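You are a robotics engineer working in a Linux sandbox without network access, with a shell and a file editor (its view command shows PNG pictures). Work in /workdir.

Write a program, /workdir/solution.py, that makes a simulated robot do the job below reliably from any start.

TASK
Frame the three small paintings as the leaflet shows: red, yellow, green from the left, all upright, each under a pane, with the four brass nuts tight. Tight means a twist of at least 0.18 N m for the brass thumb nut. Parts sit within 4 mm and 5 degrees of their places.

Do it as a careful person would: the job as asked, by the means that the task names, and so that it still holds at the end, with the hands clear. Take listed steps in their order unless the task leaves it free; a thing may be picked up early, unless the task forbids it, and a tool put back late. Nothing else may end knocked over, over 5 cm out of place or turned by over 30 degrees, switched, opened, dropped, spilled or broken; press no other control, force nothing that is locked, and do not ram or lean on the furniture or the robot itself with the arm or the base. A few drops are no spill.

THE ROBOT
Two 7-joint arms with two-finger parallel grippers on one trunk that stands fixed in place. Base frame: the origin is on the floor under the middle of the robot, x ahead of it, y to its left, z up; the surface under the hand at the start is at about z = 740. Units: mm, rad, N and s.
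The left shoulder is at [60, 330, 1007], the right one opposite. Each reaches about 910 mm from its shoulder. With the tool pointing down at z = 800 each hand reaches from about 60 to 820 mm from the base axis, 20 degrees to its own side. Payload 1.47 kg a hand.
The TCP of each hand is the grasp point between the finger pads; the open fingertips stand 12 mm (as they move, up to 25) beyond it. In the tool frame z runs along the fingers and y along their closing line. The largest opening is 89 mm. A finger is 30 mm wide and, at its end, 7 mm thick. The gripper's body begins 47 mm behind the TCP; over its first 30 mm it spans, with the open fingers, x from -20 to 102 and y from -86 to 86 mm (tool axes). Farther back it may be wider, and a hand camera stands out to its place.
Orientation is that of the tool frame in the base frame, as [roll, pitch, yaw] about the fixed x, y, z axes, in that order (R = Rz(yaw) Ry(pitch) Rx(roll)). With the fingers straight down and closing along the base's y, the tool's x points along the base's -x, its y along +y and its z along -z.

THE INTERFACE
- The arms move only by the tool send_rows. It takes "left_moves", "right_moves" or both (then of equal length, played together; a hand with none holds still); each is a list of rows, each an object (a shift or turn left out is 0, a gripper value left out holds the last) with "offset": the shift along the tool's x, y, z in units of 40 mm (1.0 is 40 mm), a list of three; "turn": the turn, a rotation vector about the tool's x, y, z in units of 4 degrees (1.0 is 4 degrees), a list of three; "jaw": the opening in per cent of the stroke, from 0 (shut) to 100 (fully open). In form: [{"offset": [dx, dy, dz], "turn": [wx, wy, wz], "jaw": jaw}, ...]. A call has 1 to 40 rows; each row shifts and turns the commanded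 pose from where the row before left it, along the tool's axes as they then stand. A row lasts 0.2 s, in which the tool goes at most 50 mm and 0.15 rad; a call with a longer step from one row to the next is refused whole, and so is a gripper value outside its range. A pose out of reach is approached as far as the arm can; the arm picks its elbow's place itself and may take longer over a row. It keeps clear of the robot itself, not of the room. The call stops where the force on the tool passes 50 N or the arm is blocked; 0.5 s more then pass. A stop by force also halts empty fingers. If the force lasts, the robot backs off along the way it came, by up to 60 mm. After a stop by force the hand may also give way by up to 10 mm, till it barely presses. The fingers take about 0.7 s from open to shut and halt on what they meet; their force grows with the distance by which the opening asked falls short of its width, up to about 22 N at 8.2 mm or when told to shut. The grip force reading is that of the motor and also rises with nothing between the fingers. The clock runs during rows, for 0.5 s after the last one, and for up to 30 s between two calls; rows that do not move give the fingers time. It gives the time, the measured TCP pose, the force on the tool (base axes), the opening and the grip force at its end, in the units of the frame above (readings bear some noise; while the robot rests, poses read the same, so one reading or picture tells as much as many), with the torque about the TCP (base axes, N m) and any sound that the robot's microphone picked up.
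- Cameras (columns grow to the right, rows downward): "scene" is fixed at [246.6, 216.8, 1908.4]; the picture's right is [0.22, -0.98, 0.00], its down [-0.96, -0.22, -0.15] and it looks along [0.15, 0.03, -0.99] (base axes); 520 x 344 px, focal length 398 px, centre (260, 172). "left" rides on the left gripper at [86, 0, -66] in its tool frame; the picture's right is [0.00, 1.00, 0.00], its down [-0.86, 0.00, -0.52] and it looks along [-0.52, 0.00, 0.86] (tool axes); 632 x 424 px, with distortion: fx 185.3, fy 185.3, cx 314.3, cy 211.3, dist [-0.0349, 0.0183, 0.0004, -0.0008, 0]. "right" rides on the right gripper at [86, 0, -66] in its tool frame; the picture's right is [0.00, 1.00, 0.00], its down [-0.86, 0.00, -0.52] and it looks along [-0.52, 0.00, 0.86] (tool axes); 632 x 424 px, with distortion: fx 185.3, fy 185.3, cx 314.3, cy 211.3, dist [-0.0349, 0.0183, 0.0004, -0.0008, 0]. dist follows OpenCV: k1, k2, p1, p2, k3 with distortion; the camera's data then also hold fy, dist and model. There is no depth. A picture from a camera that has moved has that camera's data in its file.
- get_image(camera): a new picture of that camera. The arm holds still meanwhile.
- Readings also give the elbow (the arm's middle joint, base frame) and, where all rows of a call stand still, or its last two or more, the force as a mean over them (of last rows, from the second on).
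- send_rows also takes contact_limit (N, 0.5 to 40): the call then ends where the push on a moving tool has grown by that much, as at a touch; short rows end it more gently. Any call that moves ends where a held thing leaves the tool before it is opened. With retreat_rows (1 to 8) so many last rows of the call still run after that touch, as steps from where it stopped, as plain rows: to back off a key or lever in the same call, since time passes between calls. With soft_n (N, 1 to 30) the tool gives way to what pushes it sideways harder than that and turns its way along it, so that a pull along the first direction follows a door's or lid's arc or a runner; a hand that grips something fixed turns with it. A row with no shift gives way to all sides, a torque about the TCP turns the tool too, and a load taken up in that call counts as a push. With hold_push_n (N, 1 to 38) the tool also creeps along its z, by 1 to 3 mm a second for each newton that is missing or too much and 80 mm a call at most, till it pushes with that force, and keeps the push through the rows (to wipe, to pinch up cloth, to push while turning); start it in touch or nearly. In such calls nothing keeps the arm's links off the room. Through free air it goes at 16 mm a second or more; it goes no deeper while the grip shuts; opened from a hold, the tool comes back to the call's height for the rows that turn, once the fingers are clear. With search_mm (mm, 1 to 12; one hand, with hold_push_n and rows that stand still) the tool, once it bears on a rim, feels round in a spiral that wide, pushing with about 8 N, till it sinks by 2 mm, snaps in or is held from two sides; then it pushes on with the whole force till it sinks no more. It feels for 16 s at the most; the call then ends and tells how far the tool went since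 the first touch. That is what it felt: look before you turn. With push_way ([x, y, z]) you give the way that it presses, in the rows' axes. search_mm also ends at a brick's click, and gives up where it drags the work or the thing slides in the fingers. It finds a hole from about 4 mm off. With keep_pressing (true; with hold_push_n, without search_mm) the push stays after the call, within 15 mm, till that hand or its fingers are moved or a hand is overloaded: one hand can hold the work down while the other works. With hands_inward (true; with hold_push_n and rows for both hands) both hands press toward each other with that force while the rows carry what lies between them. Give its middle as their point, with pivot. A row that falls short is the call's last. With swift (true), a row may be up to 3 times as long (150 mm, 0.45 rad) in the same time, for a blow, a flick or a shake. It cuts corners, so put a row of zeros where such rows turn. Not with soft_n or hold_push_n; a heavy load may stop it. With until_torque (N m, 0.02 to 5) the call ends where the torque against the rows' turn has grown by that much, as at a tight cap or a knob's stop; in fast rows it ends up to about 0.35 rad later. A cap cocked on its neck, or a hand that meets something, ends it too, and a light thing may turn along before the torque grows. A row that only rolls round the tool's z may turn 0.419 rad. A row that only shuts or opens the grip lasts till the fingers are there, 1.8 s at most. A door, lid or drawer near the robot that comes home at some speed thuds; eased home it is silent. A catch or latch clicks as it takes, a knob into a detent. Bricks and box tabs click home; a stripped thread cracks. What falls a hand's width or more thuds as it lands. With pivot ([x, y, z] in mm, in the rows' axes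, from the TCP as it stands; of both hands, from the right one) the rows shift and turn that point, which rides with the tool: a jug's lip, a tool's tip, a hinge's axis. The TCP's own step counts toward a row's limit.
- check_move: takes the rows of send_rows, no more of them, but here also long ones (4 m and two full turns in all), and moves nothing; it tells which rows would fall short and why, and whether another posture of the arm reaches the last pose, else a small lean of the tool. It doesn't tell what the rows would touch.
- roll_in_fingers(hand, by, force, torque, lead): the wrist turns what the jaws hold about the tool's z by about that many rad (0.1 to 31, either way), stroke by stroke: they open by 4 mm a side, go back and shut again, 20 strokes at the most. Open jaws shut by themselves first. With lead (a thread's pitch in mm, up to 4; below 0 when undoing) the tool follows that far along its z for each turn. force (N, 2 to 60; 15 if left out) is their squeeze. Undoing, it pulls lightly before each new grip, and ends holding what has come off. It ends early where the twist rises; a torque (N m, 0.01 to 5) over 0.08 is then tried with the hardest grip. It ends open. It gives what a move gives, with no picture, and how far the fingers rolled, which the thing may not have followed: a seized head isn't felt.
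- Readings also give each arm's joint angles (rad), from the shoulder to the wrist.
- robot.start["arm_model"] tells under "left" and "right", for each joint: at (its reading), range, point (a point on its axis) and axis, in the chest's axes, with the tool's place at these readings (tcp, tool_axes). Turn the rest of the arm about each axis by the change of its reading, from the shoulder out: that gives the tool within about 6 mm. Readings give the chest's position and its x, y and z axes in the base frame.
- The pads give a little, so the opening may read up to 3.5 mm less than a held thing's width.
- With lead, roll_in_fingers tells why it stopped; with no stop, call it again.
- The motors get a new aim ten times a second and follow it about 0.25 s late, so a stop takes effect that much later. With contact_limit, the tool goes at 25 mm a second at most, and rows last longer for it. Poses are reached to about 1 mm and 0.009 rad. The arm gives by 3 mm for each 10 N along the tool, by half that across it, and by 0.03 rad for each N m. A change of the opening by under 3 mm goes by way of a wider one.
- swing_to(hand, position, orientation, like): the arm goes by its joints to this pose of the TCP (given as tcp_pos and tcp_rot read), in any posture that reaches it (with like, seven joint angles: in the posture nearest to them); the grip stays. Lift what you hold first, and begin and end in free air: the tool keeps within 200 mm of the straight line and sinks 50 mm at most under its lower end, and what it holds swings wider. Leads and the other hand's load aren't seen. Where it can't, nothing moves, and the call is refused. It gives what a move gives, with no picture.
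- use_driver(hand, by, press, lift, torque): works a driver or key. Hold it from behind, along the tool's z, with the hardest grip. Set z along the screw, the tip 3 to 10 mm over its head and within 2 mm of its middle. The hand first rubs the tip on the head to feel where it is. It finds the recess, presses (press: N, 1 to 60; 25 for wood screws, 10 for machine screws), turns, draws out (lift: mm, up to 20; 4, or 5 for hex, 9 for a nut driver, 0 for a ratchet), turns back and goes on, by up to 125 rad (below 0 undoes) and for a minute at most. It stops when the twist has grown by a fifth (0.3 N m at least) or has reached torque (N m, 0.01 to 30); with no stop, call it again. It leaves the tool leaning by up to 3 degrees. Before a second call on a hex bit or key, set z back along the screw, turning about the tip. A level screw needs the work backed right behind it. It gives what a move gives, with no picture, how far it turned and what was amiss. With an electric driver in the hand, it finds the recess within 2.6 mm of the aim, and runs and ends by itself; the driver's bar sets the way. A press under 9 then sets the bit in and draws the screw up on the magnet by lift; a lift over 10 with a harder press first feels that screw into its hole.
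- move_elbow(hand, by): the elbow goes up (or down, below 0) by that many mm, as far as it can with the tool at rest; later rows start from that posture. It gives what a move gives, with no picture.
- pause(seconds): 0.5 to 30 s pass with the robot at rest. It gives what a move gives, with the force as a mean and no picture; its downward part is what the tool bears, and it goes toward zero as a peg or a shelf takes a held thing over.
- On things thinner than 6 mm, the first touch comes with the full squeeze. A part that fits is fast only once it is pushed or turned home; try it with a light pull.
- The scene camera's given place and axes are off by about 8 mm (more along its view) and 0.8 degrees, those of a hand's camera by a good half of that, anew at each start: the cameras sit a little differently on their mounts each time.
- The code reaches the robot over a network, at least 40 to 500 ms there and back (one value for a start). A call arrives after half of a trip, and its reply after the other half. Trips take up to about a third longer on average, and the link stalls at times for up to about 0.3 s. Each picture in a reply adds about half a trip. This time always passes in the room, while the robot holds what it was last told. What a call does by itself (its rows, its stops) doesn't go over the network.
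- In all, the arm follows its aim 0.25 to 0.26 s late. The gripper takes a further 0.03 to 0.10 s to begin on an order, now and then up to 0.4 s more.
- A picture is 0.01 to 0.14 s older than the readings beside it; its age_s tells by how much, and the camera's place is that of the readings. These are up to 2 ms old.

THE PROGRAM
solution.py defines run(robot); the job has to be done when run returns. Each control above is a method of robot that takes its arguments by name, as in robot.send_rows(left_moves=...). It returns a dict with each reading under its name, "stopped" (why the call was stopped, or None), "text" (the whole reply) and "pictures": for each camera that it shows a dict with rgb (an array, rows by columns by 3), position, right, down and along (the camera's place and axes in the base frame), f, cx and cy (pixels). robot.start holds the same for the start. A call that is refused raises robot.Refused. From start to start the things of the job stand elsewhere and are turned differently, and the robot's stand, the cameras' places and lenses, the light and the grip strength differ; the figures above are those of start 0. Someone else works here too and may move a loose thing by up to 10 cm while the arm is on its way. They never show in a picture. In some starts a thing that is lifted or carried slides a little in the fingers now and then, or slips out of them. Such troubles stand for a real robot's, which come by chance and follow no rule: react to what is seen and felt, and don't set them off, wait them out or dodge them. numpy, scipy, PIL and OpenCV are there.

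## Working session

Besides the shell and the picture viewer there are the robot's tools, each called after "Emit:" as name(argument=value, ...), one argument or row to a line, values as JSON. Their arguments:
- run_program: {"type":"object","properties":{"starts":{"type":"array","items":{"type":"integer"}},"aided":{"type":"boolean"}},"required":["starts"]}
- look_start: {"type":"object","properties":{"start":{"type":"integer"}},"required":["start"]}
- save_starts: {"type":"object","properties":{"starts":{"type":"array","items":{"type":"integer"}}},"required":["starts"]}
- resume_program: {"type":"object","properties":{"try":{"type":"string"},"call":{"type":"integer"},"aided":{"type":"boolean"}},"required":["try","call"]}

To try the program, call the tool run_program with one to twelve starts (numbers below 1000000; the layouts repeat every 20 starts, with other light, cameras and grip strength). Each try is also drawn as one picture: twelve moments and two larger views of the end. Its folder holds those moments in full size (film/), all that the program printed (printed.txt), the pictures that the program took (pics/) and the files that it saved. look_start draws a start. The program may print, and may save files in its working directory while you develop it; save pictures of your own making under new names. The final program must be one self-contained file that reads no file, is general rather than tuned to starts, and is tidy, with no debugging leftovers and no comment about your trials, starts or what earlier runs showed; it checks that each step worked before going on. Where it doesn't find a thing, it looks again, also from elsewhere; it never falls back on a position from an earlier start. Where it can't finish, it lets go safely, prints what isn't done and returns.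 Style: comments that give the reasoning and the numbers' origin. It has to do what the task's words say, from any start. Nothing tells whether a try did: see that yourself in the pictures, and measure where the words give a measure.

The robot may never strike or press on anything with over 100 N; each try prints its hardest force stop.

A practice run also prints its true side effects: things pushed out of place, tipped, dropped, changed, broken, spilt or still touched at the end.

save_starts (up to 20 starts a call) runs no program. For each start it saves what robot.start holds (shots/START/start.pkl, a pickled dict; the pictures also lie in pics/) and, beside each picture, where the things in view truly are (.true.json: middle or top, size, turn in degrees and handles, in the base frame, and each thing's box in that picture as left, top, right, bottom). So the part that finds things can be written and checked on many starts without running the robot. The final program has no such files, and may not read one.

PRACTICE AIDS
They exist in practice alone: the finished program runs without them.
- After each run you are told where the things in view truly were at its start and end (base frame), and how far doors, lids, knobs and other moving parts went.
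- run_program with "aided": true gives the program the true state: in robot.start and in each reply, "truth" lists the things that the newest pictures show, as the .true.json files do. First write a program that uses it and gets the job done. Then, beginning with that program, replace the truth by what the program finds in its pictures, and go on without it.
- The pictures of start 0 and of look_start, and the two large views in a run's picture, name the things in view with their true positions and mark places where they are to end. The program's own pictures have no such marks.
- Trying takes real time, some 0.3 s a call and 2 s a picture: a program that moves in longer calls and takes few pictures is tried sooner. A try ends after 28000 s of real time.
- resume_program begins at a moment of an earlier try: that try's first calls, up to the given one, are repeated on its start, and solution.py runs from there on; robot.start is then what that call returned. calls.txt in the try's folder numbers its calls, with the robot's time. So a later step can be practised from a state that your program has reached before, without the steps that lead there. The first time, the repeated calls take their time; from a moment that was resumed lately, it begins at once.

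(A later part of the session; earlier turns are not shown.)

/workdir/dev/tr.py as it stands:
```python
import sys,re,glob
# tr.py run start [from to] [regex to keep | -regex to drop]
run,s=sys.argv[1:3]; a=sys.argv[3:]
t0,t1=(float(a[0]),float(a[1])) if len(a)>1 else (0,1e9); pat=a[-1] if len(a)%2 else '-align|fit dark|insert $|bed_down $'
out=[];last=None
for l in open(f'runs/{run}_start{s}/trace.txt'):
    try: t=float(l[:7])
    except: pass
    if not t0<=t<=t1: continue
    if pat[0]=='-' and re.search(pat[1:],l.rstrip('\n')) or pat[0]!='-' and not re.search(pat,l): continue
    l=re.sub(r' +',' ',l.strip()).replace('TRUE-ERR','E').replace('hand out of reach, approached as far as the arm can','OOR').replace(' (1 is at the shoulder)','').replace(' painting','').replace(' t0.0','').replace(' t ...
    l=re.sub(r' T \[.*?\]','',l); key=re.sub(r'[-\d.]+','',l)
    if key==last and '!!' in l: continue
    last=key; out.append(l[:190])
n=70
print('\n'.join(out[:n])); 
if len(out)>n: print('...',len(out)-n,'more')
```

```bash
cd /workdir && cat src/g_scout.py
```

```text
# ---------------------------------------------------------------------------
# Going about and looking
# ---------------------------------------------------------------------------

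def attitudes(shape, astray):
    """The turns that a fit is begun with. Even at the start a rail or nut may lie aslant on a tray's rim."""
    # One side may rest on something up to 35 mm high.
    pitch, roll = np.minimum(18, 2000 / shape.size[:2])
    tilts = [(0, 0, 0)]
    if astray or shape.colour in ('wood', 'brass'):
        tilts += [(-roll, 0, 0), (roll, 0, 0)]
    if astray or shape is NUT:
        tilts += [(0, -pitch, 0), (0, pitch, 0)]
    turns = [pose(tilt=tilt) for tilt in tilts]
    if astray and shape.colour == 'wood':            # on its side
        turns += [pose(tilt=(tilt, 0, 0)) for tilt in (-90, 90)]
    if astray and shape is NUT:                      # on its back or on its side
        turns += [turn @ pose(tilt=(180, 0, 0)) for turn in turns]
        turns += [pose(yaw=yaw) @ pose(tilt=(90, 0, 0)) for yaw in range(0, 360, 30)]
    if astray and shape.holds is PLATE_HOLDS:        # standing against the frame, which may make it look square
        turns += [pose(tilt=(0, tilt, 0)) for tilt in (-55, 55)]
        turns += [pose(yaw=yaw) @ pose(tilt=(48, 0, 0)) for yaw in range(0, 360, 90)]
    return turns


def measure(part, views, guess, screens):
    """The pose of a part near a rough one."""
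    shape, middle = part.shape, guess @ part.shape.middle
    tries = []
    for rise, turn in itertools.product((0, -7, 7), attitudes(shape, part.astray)):
        start = pose(middle[:3, 3] + rise * UP, yaw_of(guess)) @ turn @ inverse(shape.middle)
        # A nut is too small to show a tilt of a few degrees, so it is taken to be level if that fits nearly as well.
        level = shape is NUT and abs(turn[2, 2]) > 0.999
        fit = refine([Fit(shape.edges, start, LEVEL if level else LOOSE, screens)], views, (9, 6, 4, 2.5, 1.5, 1.0))
        merit = fit.merit() * (1.15 if level else 1)
        if shape is NUT and lean_of(fit.pose) > 135:
            merit *= 0.8 + 0.45 * shows_collar(fit.pose, views)
        tries.append((merit, fit))
        if fit.support > 0.88 and not part.astray:
            break
    return max(tries, key=lambda item: item[0])[1]


def shows_collar(where, views):
    """How plainly (0 to 1) the rim of a nut's collar shows as a ring; the outline is much the same both ways up."""
    rings = apply(where, [[s[0] for s in circle(radius, 0, count=36)] for radius in np.arange(7, 11.1, 0.5)])
    light = np.hstack([log_colour(sample(view.image, view.project(rings)))[..., :2].mean(2) for view in views])
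    # Across the rim the log of the brightness bends by 0.2 or more; on the head's flat top by about 0.1 at most.
    return ramp(np.percentile(abs(light[4:] + light[:-4] - 2 * light[2:-2]).max(0), 70), 0.08, 0.2)


def colour_share(shape, where, views):
    """How much of a painting at this pose has the painting's colour, in the view that shows the most of it."""
    points = apply(where, list(itertools.product(range(-21, 22, 3), range(-33, 34, 3), [shape.size[2]])))
    return max(np.mean(sample(view.maps()[shape.colour], view.project(points)) * view.sees(points)) for view in views)


def measure_held(shape, view, held, screens):
    """The pose of a part that was at `held` in the tool's axes, but may have slid since."""
    # Between the pads it can slide along x and z and turn about y; little else. One picture does not
    # tell how far off a nut is, so its depth in the fingers is left to the touch on the stud.
    turn, (depth, pitch) = abs(held[:3, :3].T), (0.1, 1) if shape is NUT else (0.5, 2)
    belief = np.r_[turn @ (1.5, 0.3, depth), turn @ (0.7, pitch, 0.7)]
    # The long edges agree wherever it has slid to, so the fit is begun at several places. Each try has
    # a handicap, for a wider search finds some more edges by chance.
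    tries = [(0.05 * (x != 0), x, 1, (2.5, 2, 1.5, 1.0)) for x in (0, -3, 3, -6, 6, -9, 9)]
    tries.append((0.15, 0, 3, (10, 7, 4, 2.5, 1.5, 1.0)))
    fits = [(handicap, refine([Fit(shape.edges, view.tool @ pose((x, 0, 0)) @ held, belief * looseness, screens)],
                              [view], radii)) for handicap, x, looseness, radii in tries]
    return max(fits, key=lambda item: item[1].support - item[0])[1]


def stood_upright(where, views):
    """The painting's pose with its y towards the top. All three show a pale plant whose leaves rise from the stem."""
    x, y = np.meshgrid(np.arange(-20.0, 21), np.arange(-32.0, 33))
    points, rising = apply(where, np.dstack([x, y, np.full_like(x, 6)])), 0.0
    for view in views:
        seen = cv2.erode(view.sees(points).astype(np.uint8), np.ones((5, 5), np.uint8))
        pale = cv2.GaussianBlur(log_colour(sample(view.image, view.project(points))[..., 2]), (0, 0), 1)
        upwards, across = np.gradient(pale)
        # Right of the stem, the edges of a rising leaf have slopes of opposite signs; left of it, of the same.
        rising -= (np.clip(x / 6, -1, 1) * upwards * across * seen * seen[::-1]).sum()
    return where if rising > 0 else where @ pose(yaw=180)


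class Scout:
    """Moves the hands over the table and keeps the Room up to date."""

    def __init__(self, robot):
        self.robot = robot
        self.hands = self.left, self.right = Hand(robot, 'left'), Hand(robot, 'right')
        self.room = Room(self.hands)

    # -- getting about --

    def travel(self, hand, goal, opening=None):
        """Only one arm is over the work at a time."""
        self.park(self.other(hand))
        self.move(hand, goal, opening)

    def move(self, hand, goal, opening):
        """Up to a safe height, across, and down to the goal; if need be by a way nearer to the robot."""
        outline = np.vstack([hand.outline(), finger_points(opening or hand.read('width'))])

        def lack(tool):
            return max(0.0, SAFE - apply(tool, outline)[:, 2].min())

        def raised(tool):
            return pose(lack(tool) * UP) @ tool

        def drawn_back(tool, by):
            return pose((-np.clip(tool[0, 3] - 380, 0, by), 0, 0)) @ tool

        if hand.twist() > 26 and apart(hand.tool(), goal) > 80:
            # A swing may dip by 50 mm on its way, and the end of a held rail by some more.
            hand.rise(lack(pose(-65 * UP) @ hand.tool()))
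            hand.untwist()
        elif lack(hand.tool()) > 4:
            hand.rise(lack(hand.tool()))
        start, end, routes = hand.tool(), raised(goal), []
        for by in (0, 40, 80, 130, 190, 260):
            stations = [drawn_back(start, by), drawn_back(end, by), end] if by else [end]
            path = hand.line(start, stations[0], unwound=hand.unwound_wrist())
            for a, b in zip(stations, stations[1:]):
                path += hand.line(a, b)
            path = [raised(tool) for tool in path]
            routes.append((sum(not self.room.clear_of_furniture(apply(tool, outline)) for tool in path), by, path))
            if routes[-1][0] == 0:
                break
        hand.follow(min(routes)[2], opening, rest=0 if lack(goal) else 2)
        if lack(goal):
            # A long move can end 5 mm off, so the way down is a move of its own.
            hand.go(goal, step=25.0, contact_limit=GUARD)

    def park(self, hand):
        place = tool_pose((330, 560 * hand.outward, 980), 180)
        if apart(hand.tool(), place) > 30:
            self.move(hand, place, None if hand.part else STROKE)

    def other(self, hand):
        return self.right if hand is self.left else self.left

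    def nearest_hand(self, where):
        return min(self.hands, key=lambda hand: np.linalg.norm(where[:3, 3] - hand.shoulder))

    def look(self, hand, tool):
        """A picture from as near to this pose as the arm's reach and the leaflet allow."""
        outline = hand.outline() if hand.part else np.vstack([finger_points(STROKE), BODY_POINTS])
        tool = hand.within_reach(pose(max(0.0, SAFE - apply(tool, outline)[:, 2].min()) * UP) @ tool)
        way = (tool[:3, 3] - hand.shoulder) * (1, 1, 0)
        tool = pose(unit(way) * max(0.0, 190 - np.linalg.norm(way))) @ tool      # the elbow bends no further
        while tool[0, 3] > 400 and not self.room.clear_of_furniture(apply(tool, outline)):
            tool = pose((-10, 0, 0)) @ tool
        excess = hand.wrist(tool) - np.clip(hand.wrist(tool), -WRIST_RANGE, WRIST_RANGE)
        self.travel(hand, tool @ pose(yaw=excess), None if hand.part else STROKE)
        return hand.view()

    def look_from_both_sides(self, hand, shape, where, tool=None):
        """Two pictures 110 mm apart, from just high enough to show all of the part."""
        top = apply(where, shape.size[2] * UP)
        if tool is None:
            tool = min((tool_pose(top, yaw_of(where) + shape.view_yaw + flip) for flip in (0, 180)),
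                       key=lambda tool: abs(hand.wrist(tool)))
        tool = tool_pose(top, yaw_of(tool @ DOWN))
        ahead = relative(tool, corners(where, shape.solid))[:, 0].max() * 0.45 - 45
        sides = [tool @ pose((ahead, side, -65 - 0.22 * shape.size.max())) for side in (-55, 55)]
        return [self.look(hand, side) for side in sorted(sides, key=lambda side: apart(side, hand.tool()))]

    def touch(self, hand, where, headroom=7):
        """How high above the frame's underside the surface is that is expected at this tool pose."""
        opening = 14
        self.travel(hand, pose((fingertip(opening) + headroom + 7) * UP) @ where, opening)
        hand.align(pose((fingertip(opening) + headroom) * UP) @ where, [(0, 0, 0)], 2.0, 2.0)
        hand.feel(-(headroom + 7) * UP, 3)
        return hand.tips() - self.room.frame[2, 3]

    # -- the first look round --

    def survey(self):
        """Find everything roughly. The frame serves to check both cameras."""
        views = self.look_round()
        _, frame = next(self.likely_places(FRAME, views, AREA, TABLE + FRAME_TOP, 3.0, 1))
        # The frame is the same both ways round; its top is taken to be the side away from the robot.
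        self.room.frame = frame if frame[0, 1] > 0 else frame @ pose(yaw=180)
        self.room.leaflet = find_leaflet(views, self.room.frame)
        first_place = self.room.frame
        self.feel_height(self.left, self.calibrate(self.left, LEVEL))
        # Both arms read true to well under a millimetre, so the second may lean on the first one's result.
        self.calibrate(self.right, (0.7, 0.7, 0.01, 0.01, 0.01, 0.2))
        self.map_table(views)
        self.room.leaflet = find_leaflet(views, first_place)
        # Long before short and paintings before nuts: the one could pass for the other.
        kit = [(painting, 1) for painting in PAINTINGS]
        for shape, count in kit + [(MOUNT, 1), (LONG_RAIL, 2), (SHORT_RAIL, 2), (NUT, 4), (PANE, 3)]:
            step = 2 if shape in (NUT, PANE) else 3
            for _, where in self.likely_places(shape, views, AREA, shape.height, step, count):
                self.room.loose.append(Part(shape, stood_upright(where, views) if shape in PAINTINGS else where))

    def look_round(self):
        """Four pictures from high up show the whole table, and where it is free."""
        views = [self.look(hand, tool_pose((480, y, 1005), yaw)) for hand, y, yaw in (
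            (self.right, -330, 270), (self.right, 20, 270), (self.left, 560, 90), (self.left, 200, 90))]
        self.map_table(views)
        return views

    def map_table(self, views):
        room = self.room
        room.sheet = Sheet(views, *AREA, TABLE, 2.0)
        room.bare = bare_table(room.sheet)
        count, labels, stats, _ = cv2.connectedComponentsWithStats(room.bare)
        large = np.isin(labels, [k for k in range(1, count) if stats[k, cv2.CC_STAT_AREA] > 1500])
        if not large.any():
            raise Trouble('the table is not to be seen')
        room.rim = cv2.convexHull(room.sheet.points[large][:, :2].astype(np.float32))[:, 0]

    def likely_places(self, shape, views, area, height, step, count, part=None):
        """Candidates for a shape: on the table, and not where something other than `part` is known to be."""
        room = self.room
        # On the frame a part may lie on others, so only those are left out that have much its colour.
        similar = ('yellow', 'brass') if shape.colour in ('yellow', 'brass') else (shape.colour,)
        known = [(where, other) for where, other in room.known(but=part)
                 if apart(where, room.frame) > 150 or other.colour in similar]
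        # A strip of the wooden floor beside the table would pass for a rail.
        sheet = Sheet(views, *area, height, step, room.leaflet, widened(room.rim, 0 if shape.colour == 'wood' else 15),
                      [corners(where, other.solid + [[-2], [2]]) for where, other in known])
        return candidates(shape, sheet, count)

    def calibrate(self, hand, belief):
        """Find how the camera sits on the hand, from pictures of the frame with the hand turned four ways."""
        for _ in range(3):
            centre = apply(self.room.frame, FRAME_TOP * UP)
            bearing = hand.bearing(tool_pose(centre, 0))
            inward = pose(yaw=bearing)[:3, :3] @ (0, -25, 0)
            ways = [(90, (0, 0, 0)), (150, inward), (210, (0, -25, 0)), (270, (0, 0, 0))]
            ways.sort(key=lambda way: way[0] * -np.sign(hand.unwound_wrist()))
            views = [self.look(hand, tool_pose(centre, bearing + yaw, tilt) @ pose((-20, 0, -110)))
                     for yaw, tilt in ways]
            hand.camera.correction = np.eye(4)
            fit = refine([Fit(FRAME.edges, self.room.frame, belief)], views, (12, 8, 6, 4, 2.5, 1.5, 1, 1), hand.camera)
            # Each picture must agree by itself, or the frame was moved in between.
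            if all(support(FRAME.edges, fit.pose, view) > 0.45 for view in views) and fit.support > 0.6:
                self.room.frame = fit.pose
                return views
            hand.camera.correction = np.eye(4)
            self.search_frame(hand)
            belief = (10, 10, belief[2], 0.01, 0.01, 10)
        raise Trouble('the frame back is not to be found')

    def feel_height(self, hand, views):
        """Pictures hardly tell a lower frame from a higher camera; a touch on the frame's wall does."""
        room = self.room
        tools = [room.frame @ tool_pose((x, y, FRAME_TOP), yaw) for x, y, *_ in FRAME.holds for yaw in (0, 180)]
        tool = min(tools, key=lambda tool: hand.stretch(tool) + abs(hand.wrist(tool)))
        error = self.touch(hand, tool) - FRAME_TOP
        if abs(error) < 3:
            fit = Fit(FRAME.edges, pose(error * UP) @ room.frame, SLIDING)
            room.frame = refine([fit], views, (4, 2.5, 1.5, 1, 1), hand.camera).pose

    # -- the frame --

    def track_frame(self, views, screens=(), leeway=0.5):
        """Correct the frame's pose by what is within 2.5 mm of where it should be; tells whether it is there.

        Mount and rails have play, so they only bear witness; the pose comes from the landmarks.
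        """
        room, screens = self.room, list(screens)
        own = Fit(room.landmarks(), room.frame, (leeway, leeway, 0.01, 0.01, 0.01, 0.4 * leeway), screens)
        fits = [own] + [Fit(seat.shape.edges[:1], room.frame @ seat.pose, SEATED, screens + room.covers(but=seat))
                        for seat in room.on_studs() if seat.shape is not NUT]
        refine(fits, views, (2.5, 2.0, 1.5, 1.0))
        if sum(fit.count - 0.45 * fit.seen for fit in fits) <= 0 or own.count < max(6, 0.3 * own.seen):
            return False
        room.frame = own.pose
        return True

    def locate_frame(self, hand):
        """Measure the frame from two pictures that show all of it."""
        room = self.room
        if hand.part and hand.part.shape.size[0] > 100:      # it would hide too much
            hand = self.other(hand)
        edges, lift = (MOUNT.edges, pose(FRAME_TOP * UP)) if room.has(MOUNT) else (room.bare_edges(), np.eye(4))
        for _ in range(3):
            views = self.look_from_both_sides(hand, FRAME, room.frame)
            rough = refine([Fit(edges, room.frame @ lift, SLIDING, room.covers())], views, (8, 6, 4, 2.5, 1.5, 1.0))
            if rough.support > 0.45:
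                room.frame = rough.pose @ inverse(lift)
                if self.track_frame(views, leeway=2.0):
                    return
            self.search_frame(hand)
        raise Trouble('the frame back is not to be found')

    def search_frame(self, hand):
        """Find the frame roughly after it has been moved, looking from higher up and round about."""
        room = self.room
        shape, height = (MOUNT, MOUNT_TOP) if room.has(MOUNT) else (FRAME, FRAME_TOP)
        for aside in (0, 150, -150, 300, -300):
            centre = apply(room.frame, height * UP) + (0, aside, 0)
            view = self.look(hand, tool_pose(centre, 180) @ pose((-20, 0, -220)))
            score, where = next(self.likely_places(shape, [view], (centre - 330, centre + 330), centre[2], 3.0, 1))
            if score > 0.6:
                yaw = yaw_of(room.frame) + (yaw_of(where) - yaw_of(room.frame) + 90) % 180 - 90
                room.frame = pose((*where[:2, 3], room.frame[2, 3]), yaw)
                return
        raise Trouble('the frame back is not to be found')

    # -- loose parts --

    def guesses(self, part, views, centre, span):
        """Where in these pictures, within span of the centre, the part may be: scores and poses, the best first."""
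        shape = part.shape
        # It may lie on anything from the table to the studs; two pictures agree only at its true height.
        heights = TABLE + shape.size[2] + (np.arange(2, 51, 8) if len(views) > 1 else np.array([8, 26]))
        step, area = 1.5 if span < 200 else 2.0 if shape.size[0] < 100 else 2.5, (centre - span, centre + span)
        places, distinct = [], []
        for height in heights:
            places += self.likely_places(shape, views, area, height, step, 3, part)
        for score, where in sorted(places, key=lambda place: -place[0]):
            if all(apart(where, other) > 15 for _, other in distinct):
                distinct.append((score, where))
        return distinct

    def recognise(self, part, views, guess):
        """The fit of the part near this guess, if it can be believed."""
        shape, room = part.shape, self.room
        fit = measure(part, views, guess, room.screens(part, guess))
        if shape in PAINTINGS and colour_share(shape, fit.pose, views) < 0.25:       # all three have the same edges
            return None
        if lean_of(fit.pose) > 36 and shape.size[2] < 10:
            # Only against the frame can a plate stand so steeply, and stray edges easily look like that.
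            if shape is MOUNT or fit.support < 0.75 or not room.at_frame(apply(fit.pose, shape.hull)):
                return None
        enough = fit.support > shape.least and fit.count > max(36, 0.55 * shape.size.max())
        return fit if enough and room.can_lie(part, fit.pose) else None

    def inspect(self, hand, part, tool=None):
        """Measure a part from close by; tells whether it is there, or near there."""
        shape, room, views, gone_round = part.shape, self.room, [], False
        for _ in range(4):
            views = views[-2:] + self.look_from_both_sides(hand, shape, part.pose, tool)
            fit, tool = None if part.astray else self.recognise(part, views, part.pose), None
            if fit is None:
                part.astray = True
                places = self.guesses(part, views, part.pose[:3, 3], shape.size.max() / 2 + 130)
                guesses = [where for score, where in places if score > 0.25][:3]
                fits = [self.recognise(part, views, where) for where in guesses + [part.pose]]
                fit = max(filter(None, fits), key=Fit.merit, default=None)
            if fit is not None:
                moved, part.pose = apart(fit.pose, part.pose), fit.pose
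                if moved < 25:
                    if shape in PAINTINGS:
                        part.pose = stood_upright(part.pose, views)
                    elif shape is NUT and lean_of(part.pose) < 1:        # so that some grips lie along the rails
                        part.pose = pose(part.pose[:3, 3], yaw_of(room.frame))
                    return True
            elif guesses and apart(guesses[0], part.pose) > 25:          # it lies off the middle of these pictures
                part.pose = guesses[0]
            elif guesses and not gone_round:
                # Something of its colour is there, but maybe edge on or half hidden: look from another side.
                gone_round, tool = True, views[-1].tool @ pose(yaw=np.copysign(90, hand.wrist(views[-1].tool)))
            else:
                break
        return False

    def search(self, shape, near):
        """Look over the table, beginning at `near`, until a loose part of this shape is found."""
        room, part, tried, doubtful = self.room, Part(shape, near, astray=True), [], []

        def found(where):
            if any(apart(where, other) < 25 for other in tried):
                return False
            tried.append(where)
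            part.pose = where
            if self.inspect(self.nearest_hand(where), part):
                room.loose.append(part)
            return part in room.loose

        # The places overlap widely, for a pane shows only from 25 degrees or more beside the upright.
        spots = [pose((x, y, 0)) for x in (400, 620) for y in range(-420, 721, 190)]
        for spot in [near] + sorted(spots, key=lambda spot: apart(spot, near)):
            centre = np.r_[spot[:2, 3], shape.height]
            view = self.look(self.nearest_hand(spot), tool_pose(centre + (120 + shape.size.max() / 3) * UP, 180))
            for score, where in self.guesses(part, [view], centre, 300):
                if score > shape.likely and found(where):
                    return
                doubtful.append((score, where))
        if not any(found(where) for _, where in sorted(doubtful, key=lambda item: -item[0])[:12]):
            raise Trouble(f'no {shape.name} is to be found')
```

```bash
cd /workdir && cat src/h_job.py
```

```text
# ---------------------------------------------------------------------------
# The job
# ---------------------------------------------------------------------------

TIGHT = 0.27                 # N m: half as much again as is asked for
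# Where a part is tried, in mm beside its seat, with a new look before each round.
# The arm's own scatter often does it at the second go.
ROUNDS = [[(0, 0), (0, 0)], [(0, 0), (0.7, 0), (-0.7, 0)], [(0, 0), (0, 0.7), (0, -0.7)],
          [(0.7, 0.7), (-0.7, -0.7), (0.7, -0.7), (-0.7, 0.7)]]


class Job(Scout):

    def do(self):
        self.persist(self.survey)
        for step in STEPS:
            for _ in step:
                self.persist(self.fill_one, step)
        # The stack settles as its four corners are drawn down, so each nut is tried once more.
        for seat in self.room.filled[-4:]:
            self.persist(self.tighten_again, seat)

    def persist(self, action, *arguments):
        for tries_left in reversed(range(8)):
            try:
                return action(*arguments)
            except (Trouble, self.robot.Refused) as trouble:
                if not tries_left:
                    raise
                print(f'Trying again: {trouble}.')
                self.empty_hands()

    def fill_one(self, step):
        self.make_workable()
        self.fill(*self.choose([seat for seat in step if seat not in self.room.filled]))

    def choose(self, seats):
        """The part and seat that are easiest to bring together; but first one that may be lying on the work."""
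        room = self.room
        for shape in dict.fromkeys(seat.shape for seat in seats):
            if not any(part.shape is shape for part in room.loose):
                self.search(shape, room.frame)
        pairs = [(part, seat) for seat in seats for part in room.loose if part.shape is seat.shape]
        return min(pairs, key=lambda pair: (not pair[0].astray, room.seat_of(pair[0]) is not pair[1],
                                            room.direct(*pair).cost))

    def fill(self, part, seat):
        """Bring the part into its seat, if need be by way of the table and the other hand."""
        room = self.room
        for _ in range(7):
            hand = self.find_again(part, room.plan(part, seat))
            if room.seat_of(part):
                seat = room.seat_of(part)
                if part.shape is NUT:
                    hand = self.reach_for_stud(seat, part.pose[2, 3] - room.frame[2, 3])
            else:
                move = room.plan(part, seat)
                if np.isinf(move.cost):
                    self.look_round()    # the parts that are gone have left room for a handover
                    raise Trouble(f'no hand can bring the {part.shape.name} to its place')
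                hand = move.hand
                self.pick(part, move)
                if move.seat is None:
                    self.set_down(hand, move.goal)
                    continue
                placed = inverse(room.frame) @ move.goal
                self.insert(hand, seat, placed)
                part.astray = True       # until it has been felt in its place
                if part.shape is NUT:
                    # The first grip was not about the nut's very axis, and maybe not deep. The stroke
                    # that caught the thread has left the nut 1.4 mm below the stud's tip.
                    top = (*seat.pose[:2, 3], STUD_TOP - 1.4 + NUT.size[2])
                    self.reach_round_nut(hand, tool_pose(top, yaw_of(placed @ move.grip.tool @ DOWN)))
            if part.shape is NUT:
                self.tighten(hand, seat)
            elif not self.bed_down(hand, seat):
                continue
            room.loose.remove(part)
            room.filled.append(seat)
            return
        raise Trouble(f'the {part.shape.name} does not go into its place')

    def find_again(self, part, move):
        """A close look by the hand that is likely to take the part; gives that hand."""
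        hand = move.hand or self.nearest_hand(part.pose)
        if not self.inspect(hand, part, part.pose @ move.grip.tool if move.hand else None):
            self.room.loose.remove(part)
            self.search(part.shape, part.pose)
            raise Trouble(f'a {part.shape.name} was not where it had been')
        return hand

    # -- taking and putting down --

    def pick(self, part, move):
        hand, grip, shape, room = move.hand, move.grip, part.shape, self.room
        # Where a try has failed before, as at a tray's rim, less room and less depth must do.
        opening = grip.width + (9 if part.bumps else 14)
        slack = 1.2 if grip.depth < 6 else 5 if not part.bumps else 6 if shape is NUT else 7
        part.bumps.append(apply(part.pose @ grip.tool, finger_ends(grip.width)))     # until this try has worked
        self.travel(hand, part.pose @ grip.tool @ pose((0, 0, -grip.depth - 22)), opening)
        fit = Fit(shape.edges, part.pose, (2, 2, 0.3, 0.5, 0.5, 1), room.screens(part, part.pose))
        refine([fit], [hand.view()], (4, 2.5, 1.5, 1.0))
        if fit.count < 0.25 * fit.seen:
            raise Trouble(f'the {shape.name} has moved')
        part.pose = fit.pose
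        goal = part.pose @ grip.tool
        hand.align(goal @ pose((0, 0, -grip.depth - 2)), grip.shut, 0.9, 1.0)
        left = hand.feel(goal[:3, 3] - hand.tool()[:3, 3], 4)
        blocked = hand.reply['stopped'] and left > slack
        if not blocked:
            if grip.depth < 6:
                # The fingertips sink as they close, so a thin part is met gently and at the right height.
                higher = np.clip(-room.above_ground(apply(goal, grip.shut)) - 0.3, 0, 1.5)
                hand.jaw(grip.width + 5)
                hand.align(pose(higher * UP) @ goal, grip.shut, 1.5, 0.35, tries=5, limit=2 * GUARD)
            hand.jaw(0)
        if blocked or abs(hand.read('width') - grip.width) > 3:
            hand.jaw(opening)
            hand.back_off(15)
            raise Trouble(f'the fingers got no hold on the {shape.name}')
        # The pads centre the part and square it up; along them it stays as it lay.
        slip = inverse(hand.tool()) @ goal
        hand.part, hand.grip, hand.grip_width = part, grip, hand.read('width')
        hand.held = pose(slip[:3, 3] * (1, 0, 1), tilt=turn_of(slip) * (0, 1, 0)) @ inverse(grip.tool)
        part.bumps, room.vacant = [], []
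        if not part.astray and lean_of(part.pose) < 4 and apart(part.pose, room.frame) > 170:
            room.rests.append(Part(shape, pose(part.pose[:3, 3], yaw_of(part.pose))))
        hand.go(pose(8 * UP) @ hand.tool(), step=4.0, rest=0)

    def set_down(self, hand, where):
        """Lower the held part until it, or a fingertip, touches."""
        part, goal = hand.part, where @ inverse(hand.held)
        self.travel(hand, pose(20 * UP) @ goal)
        hand.align(pose(8 * UP) @ goal, hand.grip.shut, 1.5, 2.0)
        hand.feel(-16 * UP, 3)
        hand.rise(hand.tips() - hand.tips(wider=12))         # of a tool that leans sideways, one finger opens downwards
        hand.release()
        hand.back_off(hand.grip.depth + 8)
        part.astray = False
        if lean_of(part.pose) > 10:
            part.falls_from(part.pose)

    def empty_hands(self):
        for hand in self.hands * 3:
            if hand.part:
                move = self.room.by_way_of_table(hand.part, None, [Move(0, hand, hand.grip)])
                try:
                    self.set_down(hand, move.goal if move.hand else hand.part.pose)
                except (Trouble, self.robot.Refused) as trouble:
                    print(f'While putting a part down: {trouble}.')
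        if any(hand.part for hand in self.hands):
            raise Trouble('a part cannot be put down')

    # -- seating --

    def sight(self, hand, placed):
        """One picture of the held part and the frame, from beside the seat so that the studs show."""
        shape, room = hand.part.shape, self.room
        for _ in range(3):
            tool = room.frame @ placed @ inverse(hand.held)
            if shape.colour == 'wood':
                aside = (-10, 36 * np.sign(relative(tool, room.frame[:3, 3])[1]), 0)
            else:
                aside = (-25, 0, -40) if shape is MOUNT else (-45, 0, 0)
            view = self.look(hand, tool @ pose(aside))
            fit = measure_held(shape, view, hand.held, room.covers() if shape.colour == 'wood' else [])
            if fit.support > 0.4:
                hand.held = inverse(view.tool) @ fit.pose
            if self.track_frame([view], [(view.tool @ hand.held, shape)]):
                return
            before = room.frame
            self.locate_frame(hand)
            if apart(before, room.frame) < 3:        # it has not moved: the close view was a poor one
                return
        raise Trouble('the frame keeps moving')

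    def insert(self, hand, seat, placed):
        """Lower the held part into the seat (placed: its pose there, in the frame's axes) and let go.

        The play is 1 mm and the arm is good to half of that, so a part that stops on a rim or a stud
        is lifted and tried again.
        """
        shape, room = seat.shape, self.room

        def height():
            return (inverse(room.frame) @ hand.tool() @ hand.held)[2, 3]

        for tries in ROUNDS:
            if tries is ROUNDS[2]:
                self.locate_frame(hand)
            self.sight(hand, placed)
            tool = room.frame @ placed @ inverse(hand.held)
            if hand.stretch(tool) > REACH + 8:
                raise Trouble(f'the place of the {shape.name} is out of reach')
            # The fingers stop on the frame; a plate drops the rest of the way. A nut stays on top of its stud.
            below_tips = apply(tool, finger_points(hand.grip_width))[:, 2].min() - (room.frame @ placed)[2, 3]
            end = STUD_TOP - 1 if shape is NUT else max(placed[2, 3], FRAME_TOP - below_tips)
            start = max(seat.entry, end) + (3 if shape.size[0] > 100 else 2)
            self.travel(hand, pose((start + 8 - placed[2, 3]) * UP) @ tool)
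            for aside in tries:
                above = room.frame @ pose(np.r_[aside, start - placed[2, 3]] + 0.3 * seat.lean_to) @ placed
                hand.align(above @ inverse(hand.held), corners(hand.held, shape.solid), 0.45, 1.0)
                hand.feel((end - (4 if shape is NUT else 1.5) - height()) * UP, 2.5)
                if end + 1.5 < height() < seat.entry - 5:
                    # It is on the studs, and rubs on them or on its neighbour.
                    hand.go(pose(room.frame[:3, :3] @ seat.lean_to * 0.7 + UP) @ hand.tool(), rest=0)
                    hand.feel((end - 1.5 - height()) * UP, 7)
                excess = height() - end
                if shape is not NUT:
                    # Nothing could stop a rail less than 7 mm above its seat; it has slid in the fingers.
                    is_in = excess < (0.8 if shape.holds is PLATE_HOLDS else 4.5)
                elif abs(excess) < 1.7:
                    is_in = self.catch_thread(hand)
                else:
                    # It has slid along the fingers: it is that much farther along the camera's line of sight.
                    is_in, hand.held = False, pose(np.clip(excess, -4, 6) * np.array([-1, 0, 1])) @ hand.held
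                if is_in:
                    hand.release()
                    return
                hand.go(pose((start - height()) * UP) @ hand.tool(), step=8.0, rest=0)
        raise Trouble(f'the {shape.name} does not go into its place')

    def catch_thread(self, hand):
        """Give the held nut one stroke under a light push; tells whether it then withstands a light pull."""
        start = hand.tool()
        strokes = [start @ hand.held @ pose(yaw=-turn) @ inverse(hand.held) for turn in range(0, 141, 7)]
        hand.follow(strokes[1:], hold_push_n=3)
        hand.go(pose(UP) @ hand.tool(), rest=1)      # the arm gives by 1 mm under that push
        if hand.feel(5 * UP, 3) > 1.5:
            hand.go(pose(-UP) @ hand.tool(), rest=0)
            return True
        hand.follow([pose(5 * UP) @ tool for tool in strokes[::-1]])
        return False

    def excess(self, hand, seat):
        """By touch, how much higher than it should be a plate, the mount or a rail lies in its seat."""
        room, shape = self.room, seat.shape
        spots = [(other, room.frame @ seat.pose @ tool_pose((x, y, shape.size[2]), yaw + flip), np.hypot(x, y))
                 for other in self.hands for x, y, yaw, _ in shape.holds for flip in (0, 180)]
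        hand, tool, _ = min(spots, key=lambda spot: room.pose_cost(spot[0], pose(25 * UP) @ spot[1], 14) + spot[2] / 10
                            + 8 * (spot[0] is not hand) + abs(hand.wrist(spot[1]) - hand.unwound_wrist()) / 100)
        return self.touch(hand, tool, headroom=18 if shape.size[0] > 100 else 12) - seat.solid[1, 2]

    def bed_down(self, hand, seat):
        """Feel whether a part is down in its seat. A plate that hangs on its pocket's rim is pushed in."""
        # A plate gives by about 0.6 mm under the fingers, and on the rim its middle is 2 mm or more too high.
        # On a stud's tip, the middle of the mount or a rail would be 7 mm or more too high.
        is_plate = seat.shape.holds is PLATE_HOLDS
        for attempt in range(5):
            excess = self.excess(hand, seat) + 0.6 * is_plate
            if excess < 1.3 or not is_plate or attempt == 4:
                break
            self.squeeze(seat, attempt % 2)
        if excess < -1.5:
            self.room.vacant.append(seat)
        return -1.5 <= excess < (1.3 if is_plate else 1.5)

    def squeeze(self, seat, axis):
        """Centre a plate over its pocket, along one of its axes, with fingers that shut as they slide on the frame."""
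        room, width = self.room, seat.shape.size[axis]
        place = seat.pose[0, 3], 0, FRAME_TOP + fingertip(STROKE)
        tools = [room.frame @ tool_pose(place, yaw - 90 * axis) for yaw in (90, 270)]
        move = cheapest(Move(room.pose_cost(hand, tool, width) + apart(hand.tool(), tool) / 100, hand, goal=tool)
                        for hand in self.hands for tool in tools)
        if np.isinf(move.cost):
            return
        hand = move.hand
        self.travel(hand, pose(20 * UP) @ move.goal, STROKE)
        hand.align(pose(10 * UP) @ move.goal, finger_points(STROKE), 0.7, 1.5)
        hand.feel(-13 * UP, 3)
        # The fingertips sink by up to 11 mm as they shut, so they go in steps while the hand keeps the push light.
        steps = list(np.arange(width - 6, STROKE - 3, 3.5)[::-1])
        while steps:
            # The robot takes the frame under the fingertips for a held thing, and stops when they lose touch with it.
            stopped = hand.send([row for opening in steps for row in (jaw_row(opening), {})], hold_push_n=3)
            steps = [opening for opening in steps[1:] if stopped and opening < hand.read('width') - 3]
        hand.jaw(hand.read('width') + 12)

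    def tighten(self, hand, seat):
        """Run the nut between the fingers down its stud, 7 turns of 1 mm pitch, and feel that it is down."""
        room, grip = self.room, inverse(self.room.frame) @ hand.tool()
        for _ in range(3):
            for _ in range(4):           # a call turns it for a minute, which is about three turns
                hand.reply = self.robot.roll_in_fingers(hand=hand.side, by=25.0, lead=1.0, torque=TIGHT)
                if hand.reply['stopped']:
                    break
            tight = 'torque asked for' in (hand.reply['stopped'] or '')
            top = tool_pose(seat.pose[:3, 3] + NUT.size[2] * UP, yaw_of(grip @ DOWN))
            excess = self.touch(hand, room.frame @ top, headroom=12) - top[2, 3]
            if excess < -3:
                raise Trouble('the nut is not on its stud')
            if tight and excess < 1.8:
                return
            self.reach_round_nut(hand, pose(excess * UP) @ top)
            if tight:                    # it has bound on its way down: a turn back frees it
                hand.reply = self.robot.roll_in_fingers(hand=hand.side, by=-min(6.3, 6.3 * (6 - excess)), lead=-1.0)
        raise Trouble('the nut does not run down its stud')

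    def reach_round_nut(self, hand, top):
        """Open fingers round a nut on its stud; top is the tool's pose on the nut's top, in the frame's axes."""
        width = NUT.size[0]
        goal = self.room.frame @ pose((fingertip(width) - NUT.depth) * UP) @ top
        self.travel(hand, pose((NUT.depth + 12) * UP) @ goal, width + 14)
        hand.align(pose((NUT.depth + 2) * UP) @ goal, finger_points(width), 0.9, 1.0)
        hand.feel(goal[:3, 3] - hand.tool()[:3, 3], 4)
        hand.align(goal, finger_points(width), 0.6, 1.0)

    def reach_for_stud(self, seat, height):
        """The same for a nut that is at this height on its stud, from afar; gives the hand."""
        room = self.room
        move = cheapest(room.seat_costs(seat, room.frame))
        hand = move.hand or self.nearest_hand(room.frame @ seat.pose)
        tool = move.goal @ move.grip.tool if move.hand else tool_pose((0, 0, 0), 120)
        yaw = yaw_of(inverse(room.frame) @ tool @ DOWN)
        self.locate_frame(hand)              # tightening a nut can turn the frame a little
        self.reach_round_nut(hand, tool_pose((*seat.pose[:2, 3], height + NUT.size[2]), yaw))
        return hand

    def tighten_again(self, seat):
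        self.tighten(self.reach_for_stud(seat, RAIL_TOP), seat)

    # -- moving the frame --

    def make_workable(self):
        """If a stud is out of both hands' reach, or too near the leaflet, slide the frame a little."""
        room = self.room
        if room.workable(room.frame):
            return
        shift, swept, blocking = room.frame_shift()
        for part in blocking:
            self.find_again(part, Move(np.inf))
            move = room.by_way_of_table(part, None, keep_free=widened(swept[:, :2], 10))
            if np.isinf(move.cost):
                raise Trouble(f'there is no other place for the {part.shape.name} that lies before the frame')
            self.pick(part, move)
            self.set_down(move.hand, move.goal)
        hand = self.nearest_hand(room.frame)
        aim = room.frame[:3, 3] + shift
        self.locate_frame(hand)
        grip = min(grips_of(FRAME), key=lambda grip: grip.cost + sum(
            room.pose_cost(hand, pose(by) @ room.frame @ grip.tool, grip.width) for by in (0 * shift, shift)))
        goal = room.frame @ grip.tool
        self.travel(hand, pose(25 * UP) @ goal, grip.width + 14)
        hand.align(pose((FRAME.depth + 2) * UP) @ goal, finger_points(grip.width), 1.2, 1.0)
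        if hand.feel(goal[:3, 3] - hand.tool()[:3, 3], 4) > FRAME.depth - 3.2:
            raise Trouble('the fingers found no hold on the frame')
        hand.jaw(0)
        before = hand.tool()
        hand.feel((aim - room.frame[:3, 3]) * (1, 1, 0), 15)
        room.frame = pose((hand.tool() - before)[:3, 3] * (1, 1, 0)) @ room.frame
        hand.jaw(grip.width + 14)
        self.locate_frame(hand)

    def finish(self):
        self.empty_hands()
        for hand in self.hands:
            self.park(hand)


def run(robot):
    job = Job(robot)
    try:
        job.do()
        print('The three paintings are framed and the four nuts are tight.')
    except Exception as trouble:         # whatever it was, the hands must still let go and draw back
        missing = [seat.shape.name for step in STEPS for seat in step if seat not in job.room.filled]
        print(f'Stopped: {trouble}. Not done: {", ".join(missing) or "the last check of the nuts"}.')
    try:
        job.finish()
    except (Trouble, robot.Refused) as trouble:
        print(f'The hands are not clear of the work: {trouble}.')
```

```bash
cd /workdir && python dev/tr.py 023 23 185 278 | cut -c1-230 | head -70; echo -----; python dev/tr.py 023 31 330 400 '!!|untwist|TROUBLE|look' | cut -c1-230 | head -30
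```

```text
185.9 untwist left [-0.134, -0.478, -0.497, 2.398, -0.241, 1.18, -0.485]
194.5 untwist right [-0.077, -0.476, -0.555, 2.395, -0.267, 1.171, -0.475]
198.7 untwist right [-0.326, -0.367, 0.595, 2.543, 0.258, 0.922, 0.079]
231.6 inspect right green (118.9 -196.5 748.0 y-90.0)
241.5 measure* # [33, 34] (118.9 -196.5 748.0 y-90.0) sup 0.00 n 0 E [-615.1 -267.5 748. ] yaw 29.0
241.5 inspect -> NOT FOUND
241.5 inspect right green (118.9 -152.5 748.0 y-90.0)
249.2 measure* # [35, 36] (118.9 -152.5 748.0 y-90.0) sup 0.00 n 0 E [-615.1 -223.5 748. ] yaw 29.0
249.2 inspect -> NOT FOUND
249.2 inspect right green (118.9 -108.5 748.0 y-90.0)
256.9 measure* # [37, 38] (118.9 -108.5 748.0 y-90.0) sup 0.00 n 0 E [-615.1 -179.5 748. ] yaw 29.0
256.9 inspect -> NOT FOUND
256.9 inspect right green (100.0 -62.0 748.0 y-90.0)
264.6 untwist right [2.009, -0.438, -0.476, 2.665, -0.255, 0.888, 1.733]
267.8 measure* # [39, 40] (100.0 -62.0 748.0 y-90.0) sup 0.00 n 0 E [-634. -133. 748.] yaw 29.0
267.8 inspect -> NOT FOUND
267.8 inspect right green (100.0 -340.0 748.0 y-90.0)
275.4 !! right None ['right OOR: row 2 (row 2: joint 2, 4 at its end; short by 33.0 mm and 0.0 rad)'] [2.087, -2.014, -1.051, 3.159, -1.044, 2.012, 2.105] (105.9 -196.4 836.9 y-179.9 t0.4)
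275.4 TROUBLE the right hand fell short of where it was sent
275.4 frame_shift -> [-20. 0. 0.] blocking []
275.4 locate_frame left
277.4 !! right None ["right OOR: row 2 (row 2: the arm would meet the robot's body; short by 12.0 mm and 0.0 rad)"] [2.157, -1.997, -0.965, 3.126, -0.97, 2.014, 2.143] (105.9 -196.5 849.6 y-
277.4 TROUBLE the right hand fell short of where it was sent
277.4 frame_shift -> [-20. 0. 0.] blocking []
277.4 locate_frame left
-----
357.9 untwist right [0.213, 0.009, 0.492, 2.224, -0.003, 0.913, 0.709]
360.6 untwist -> 0.492
369.8 untwist left [0.194, -0.216, -0.709, 2.417, -0.183, 0.901, -0.396]
```

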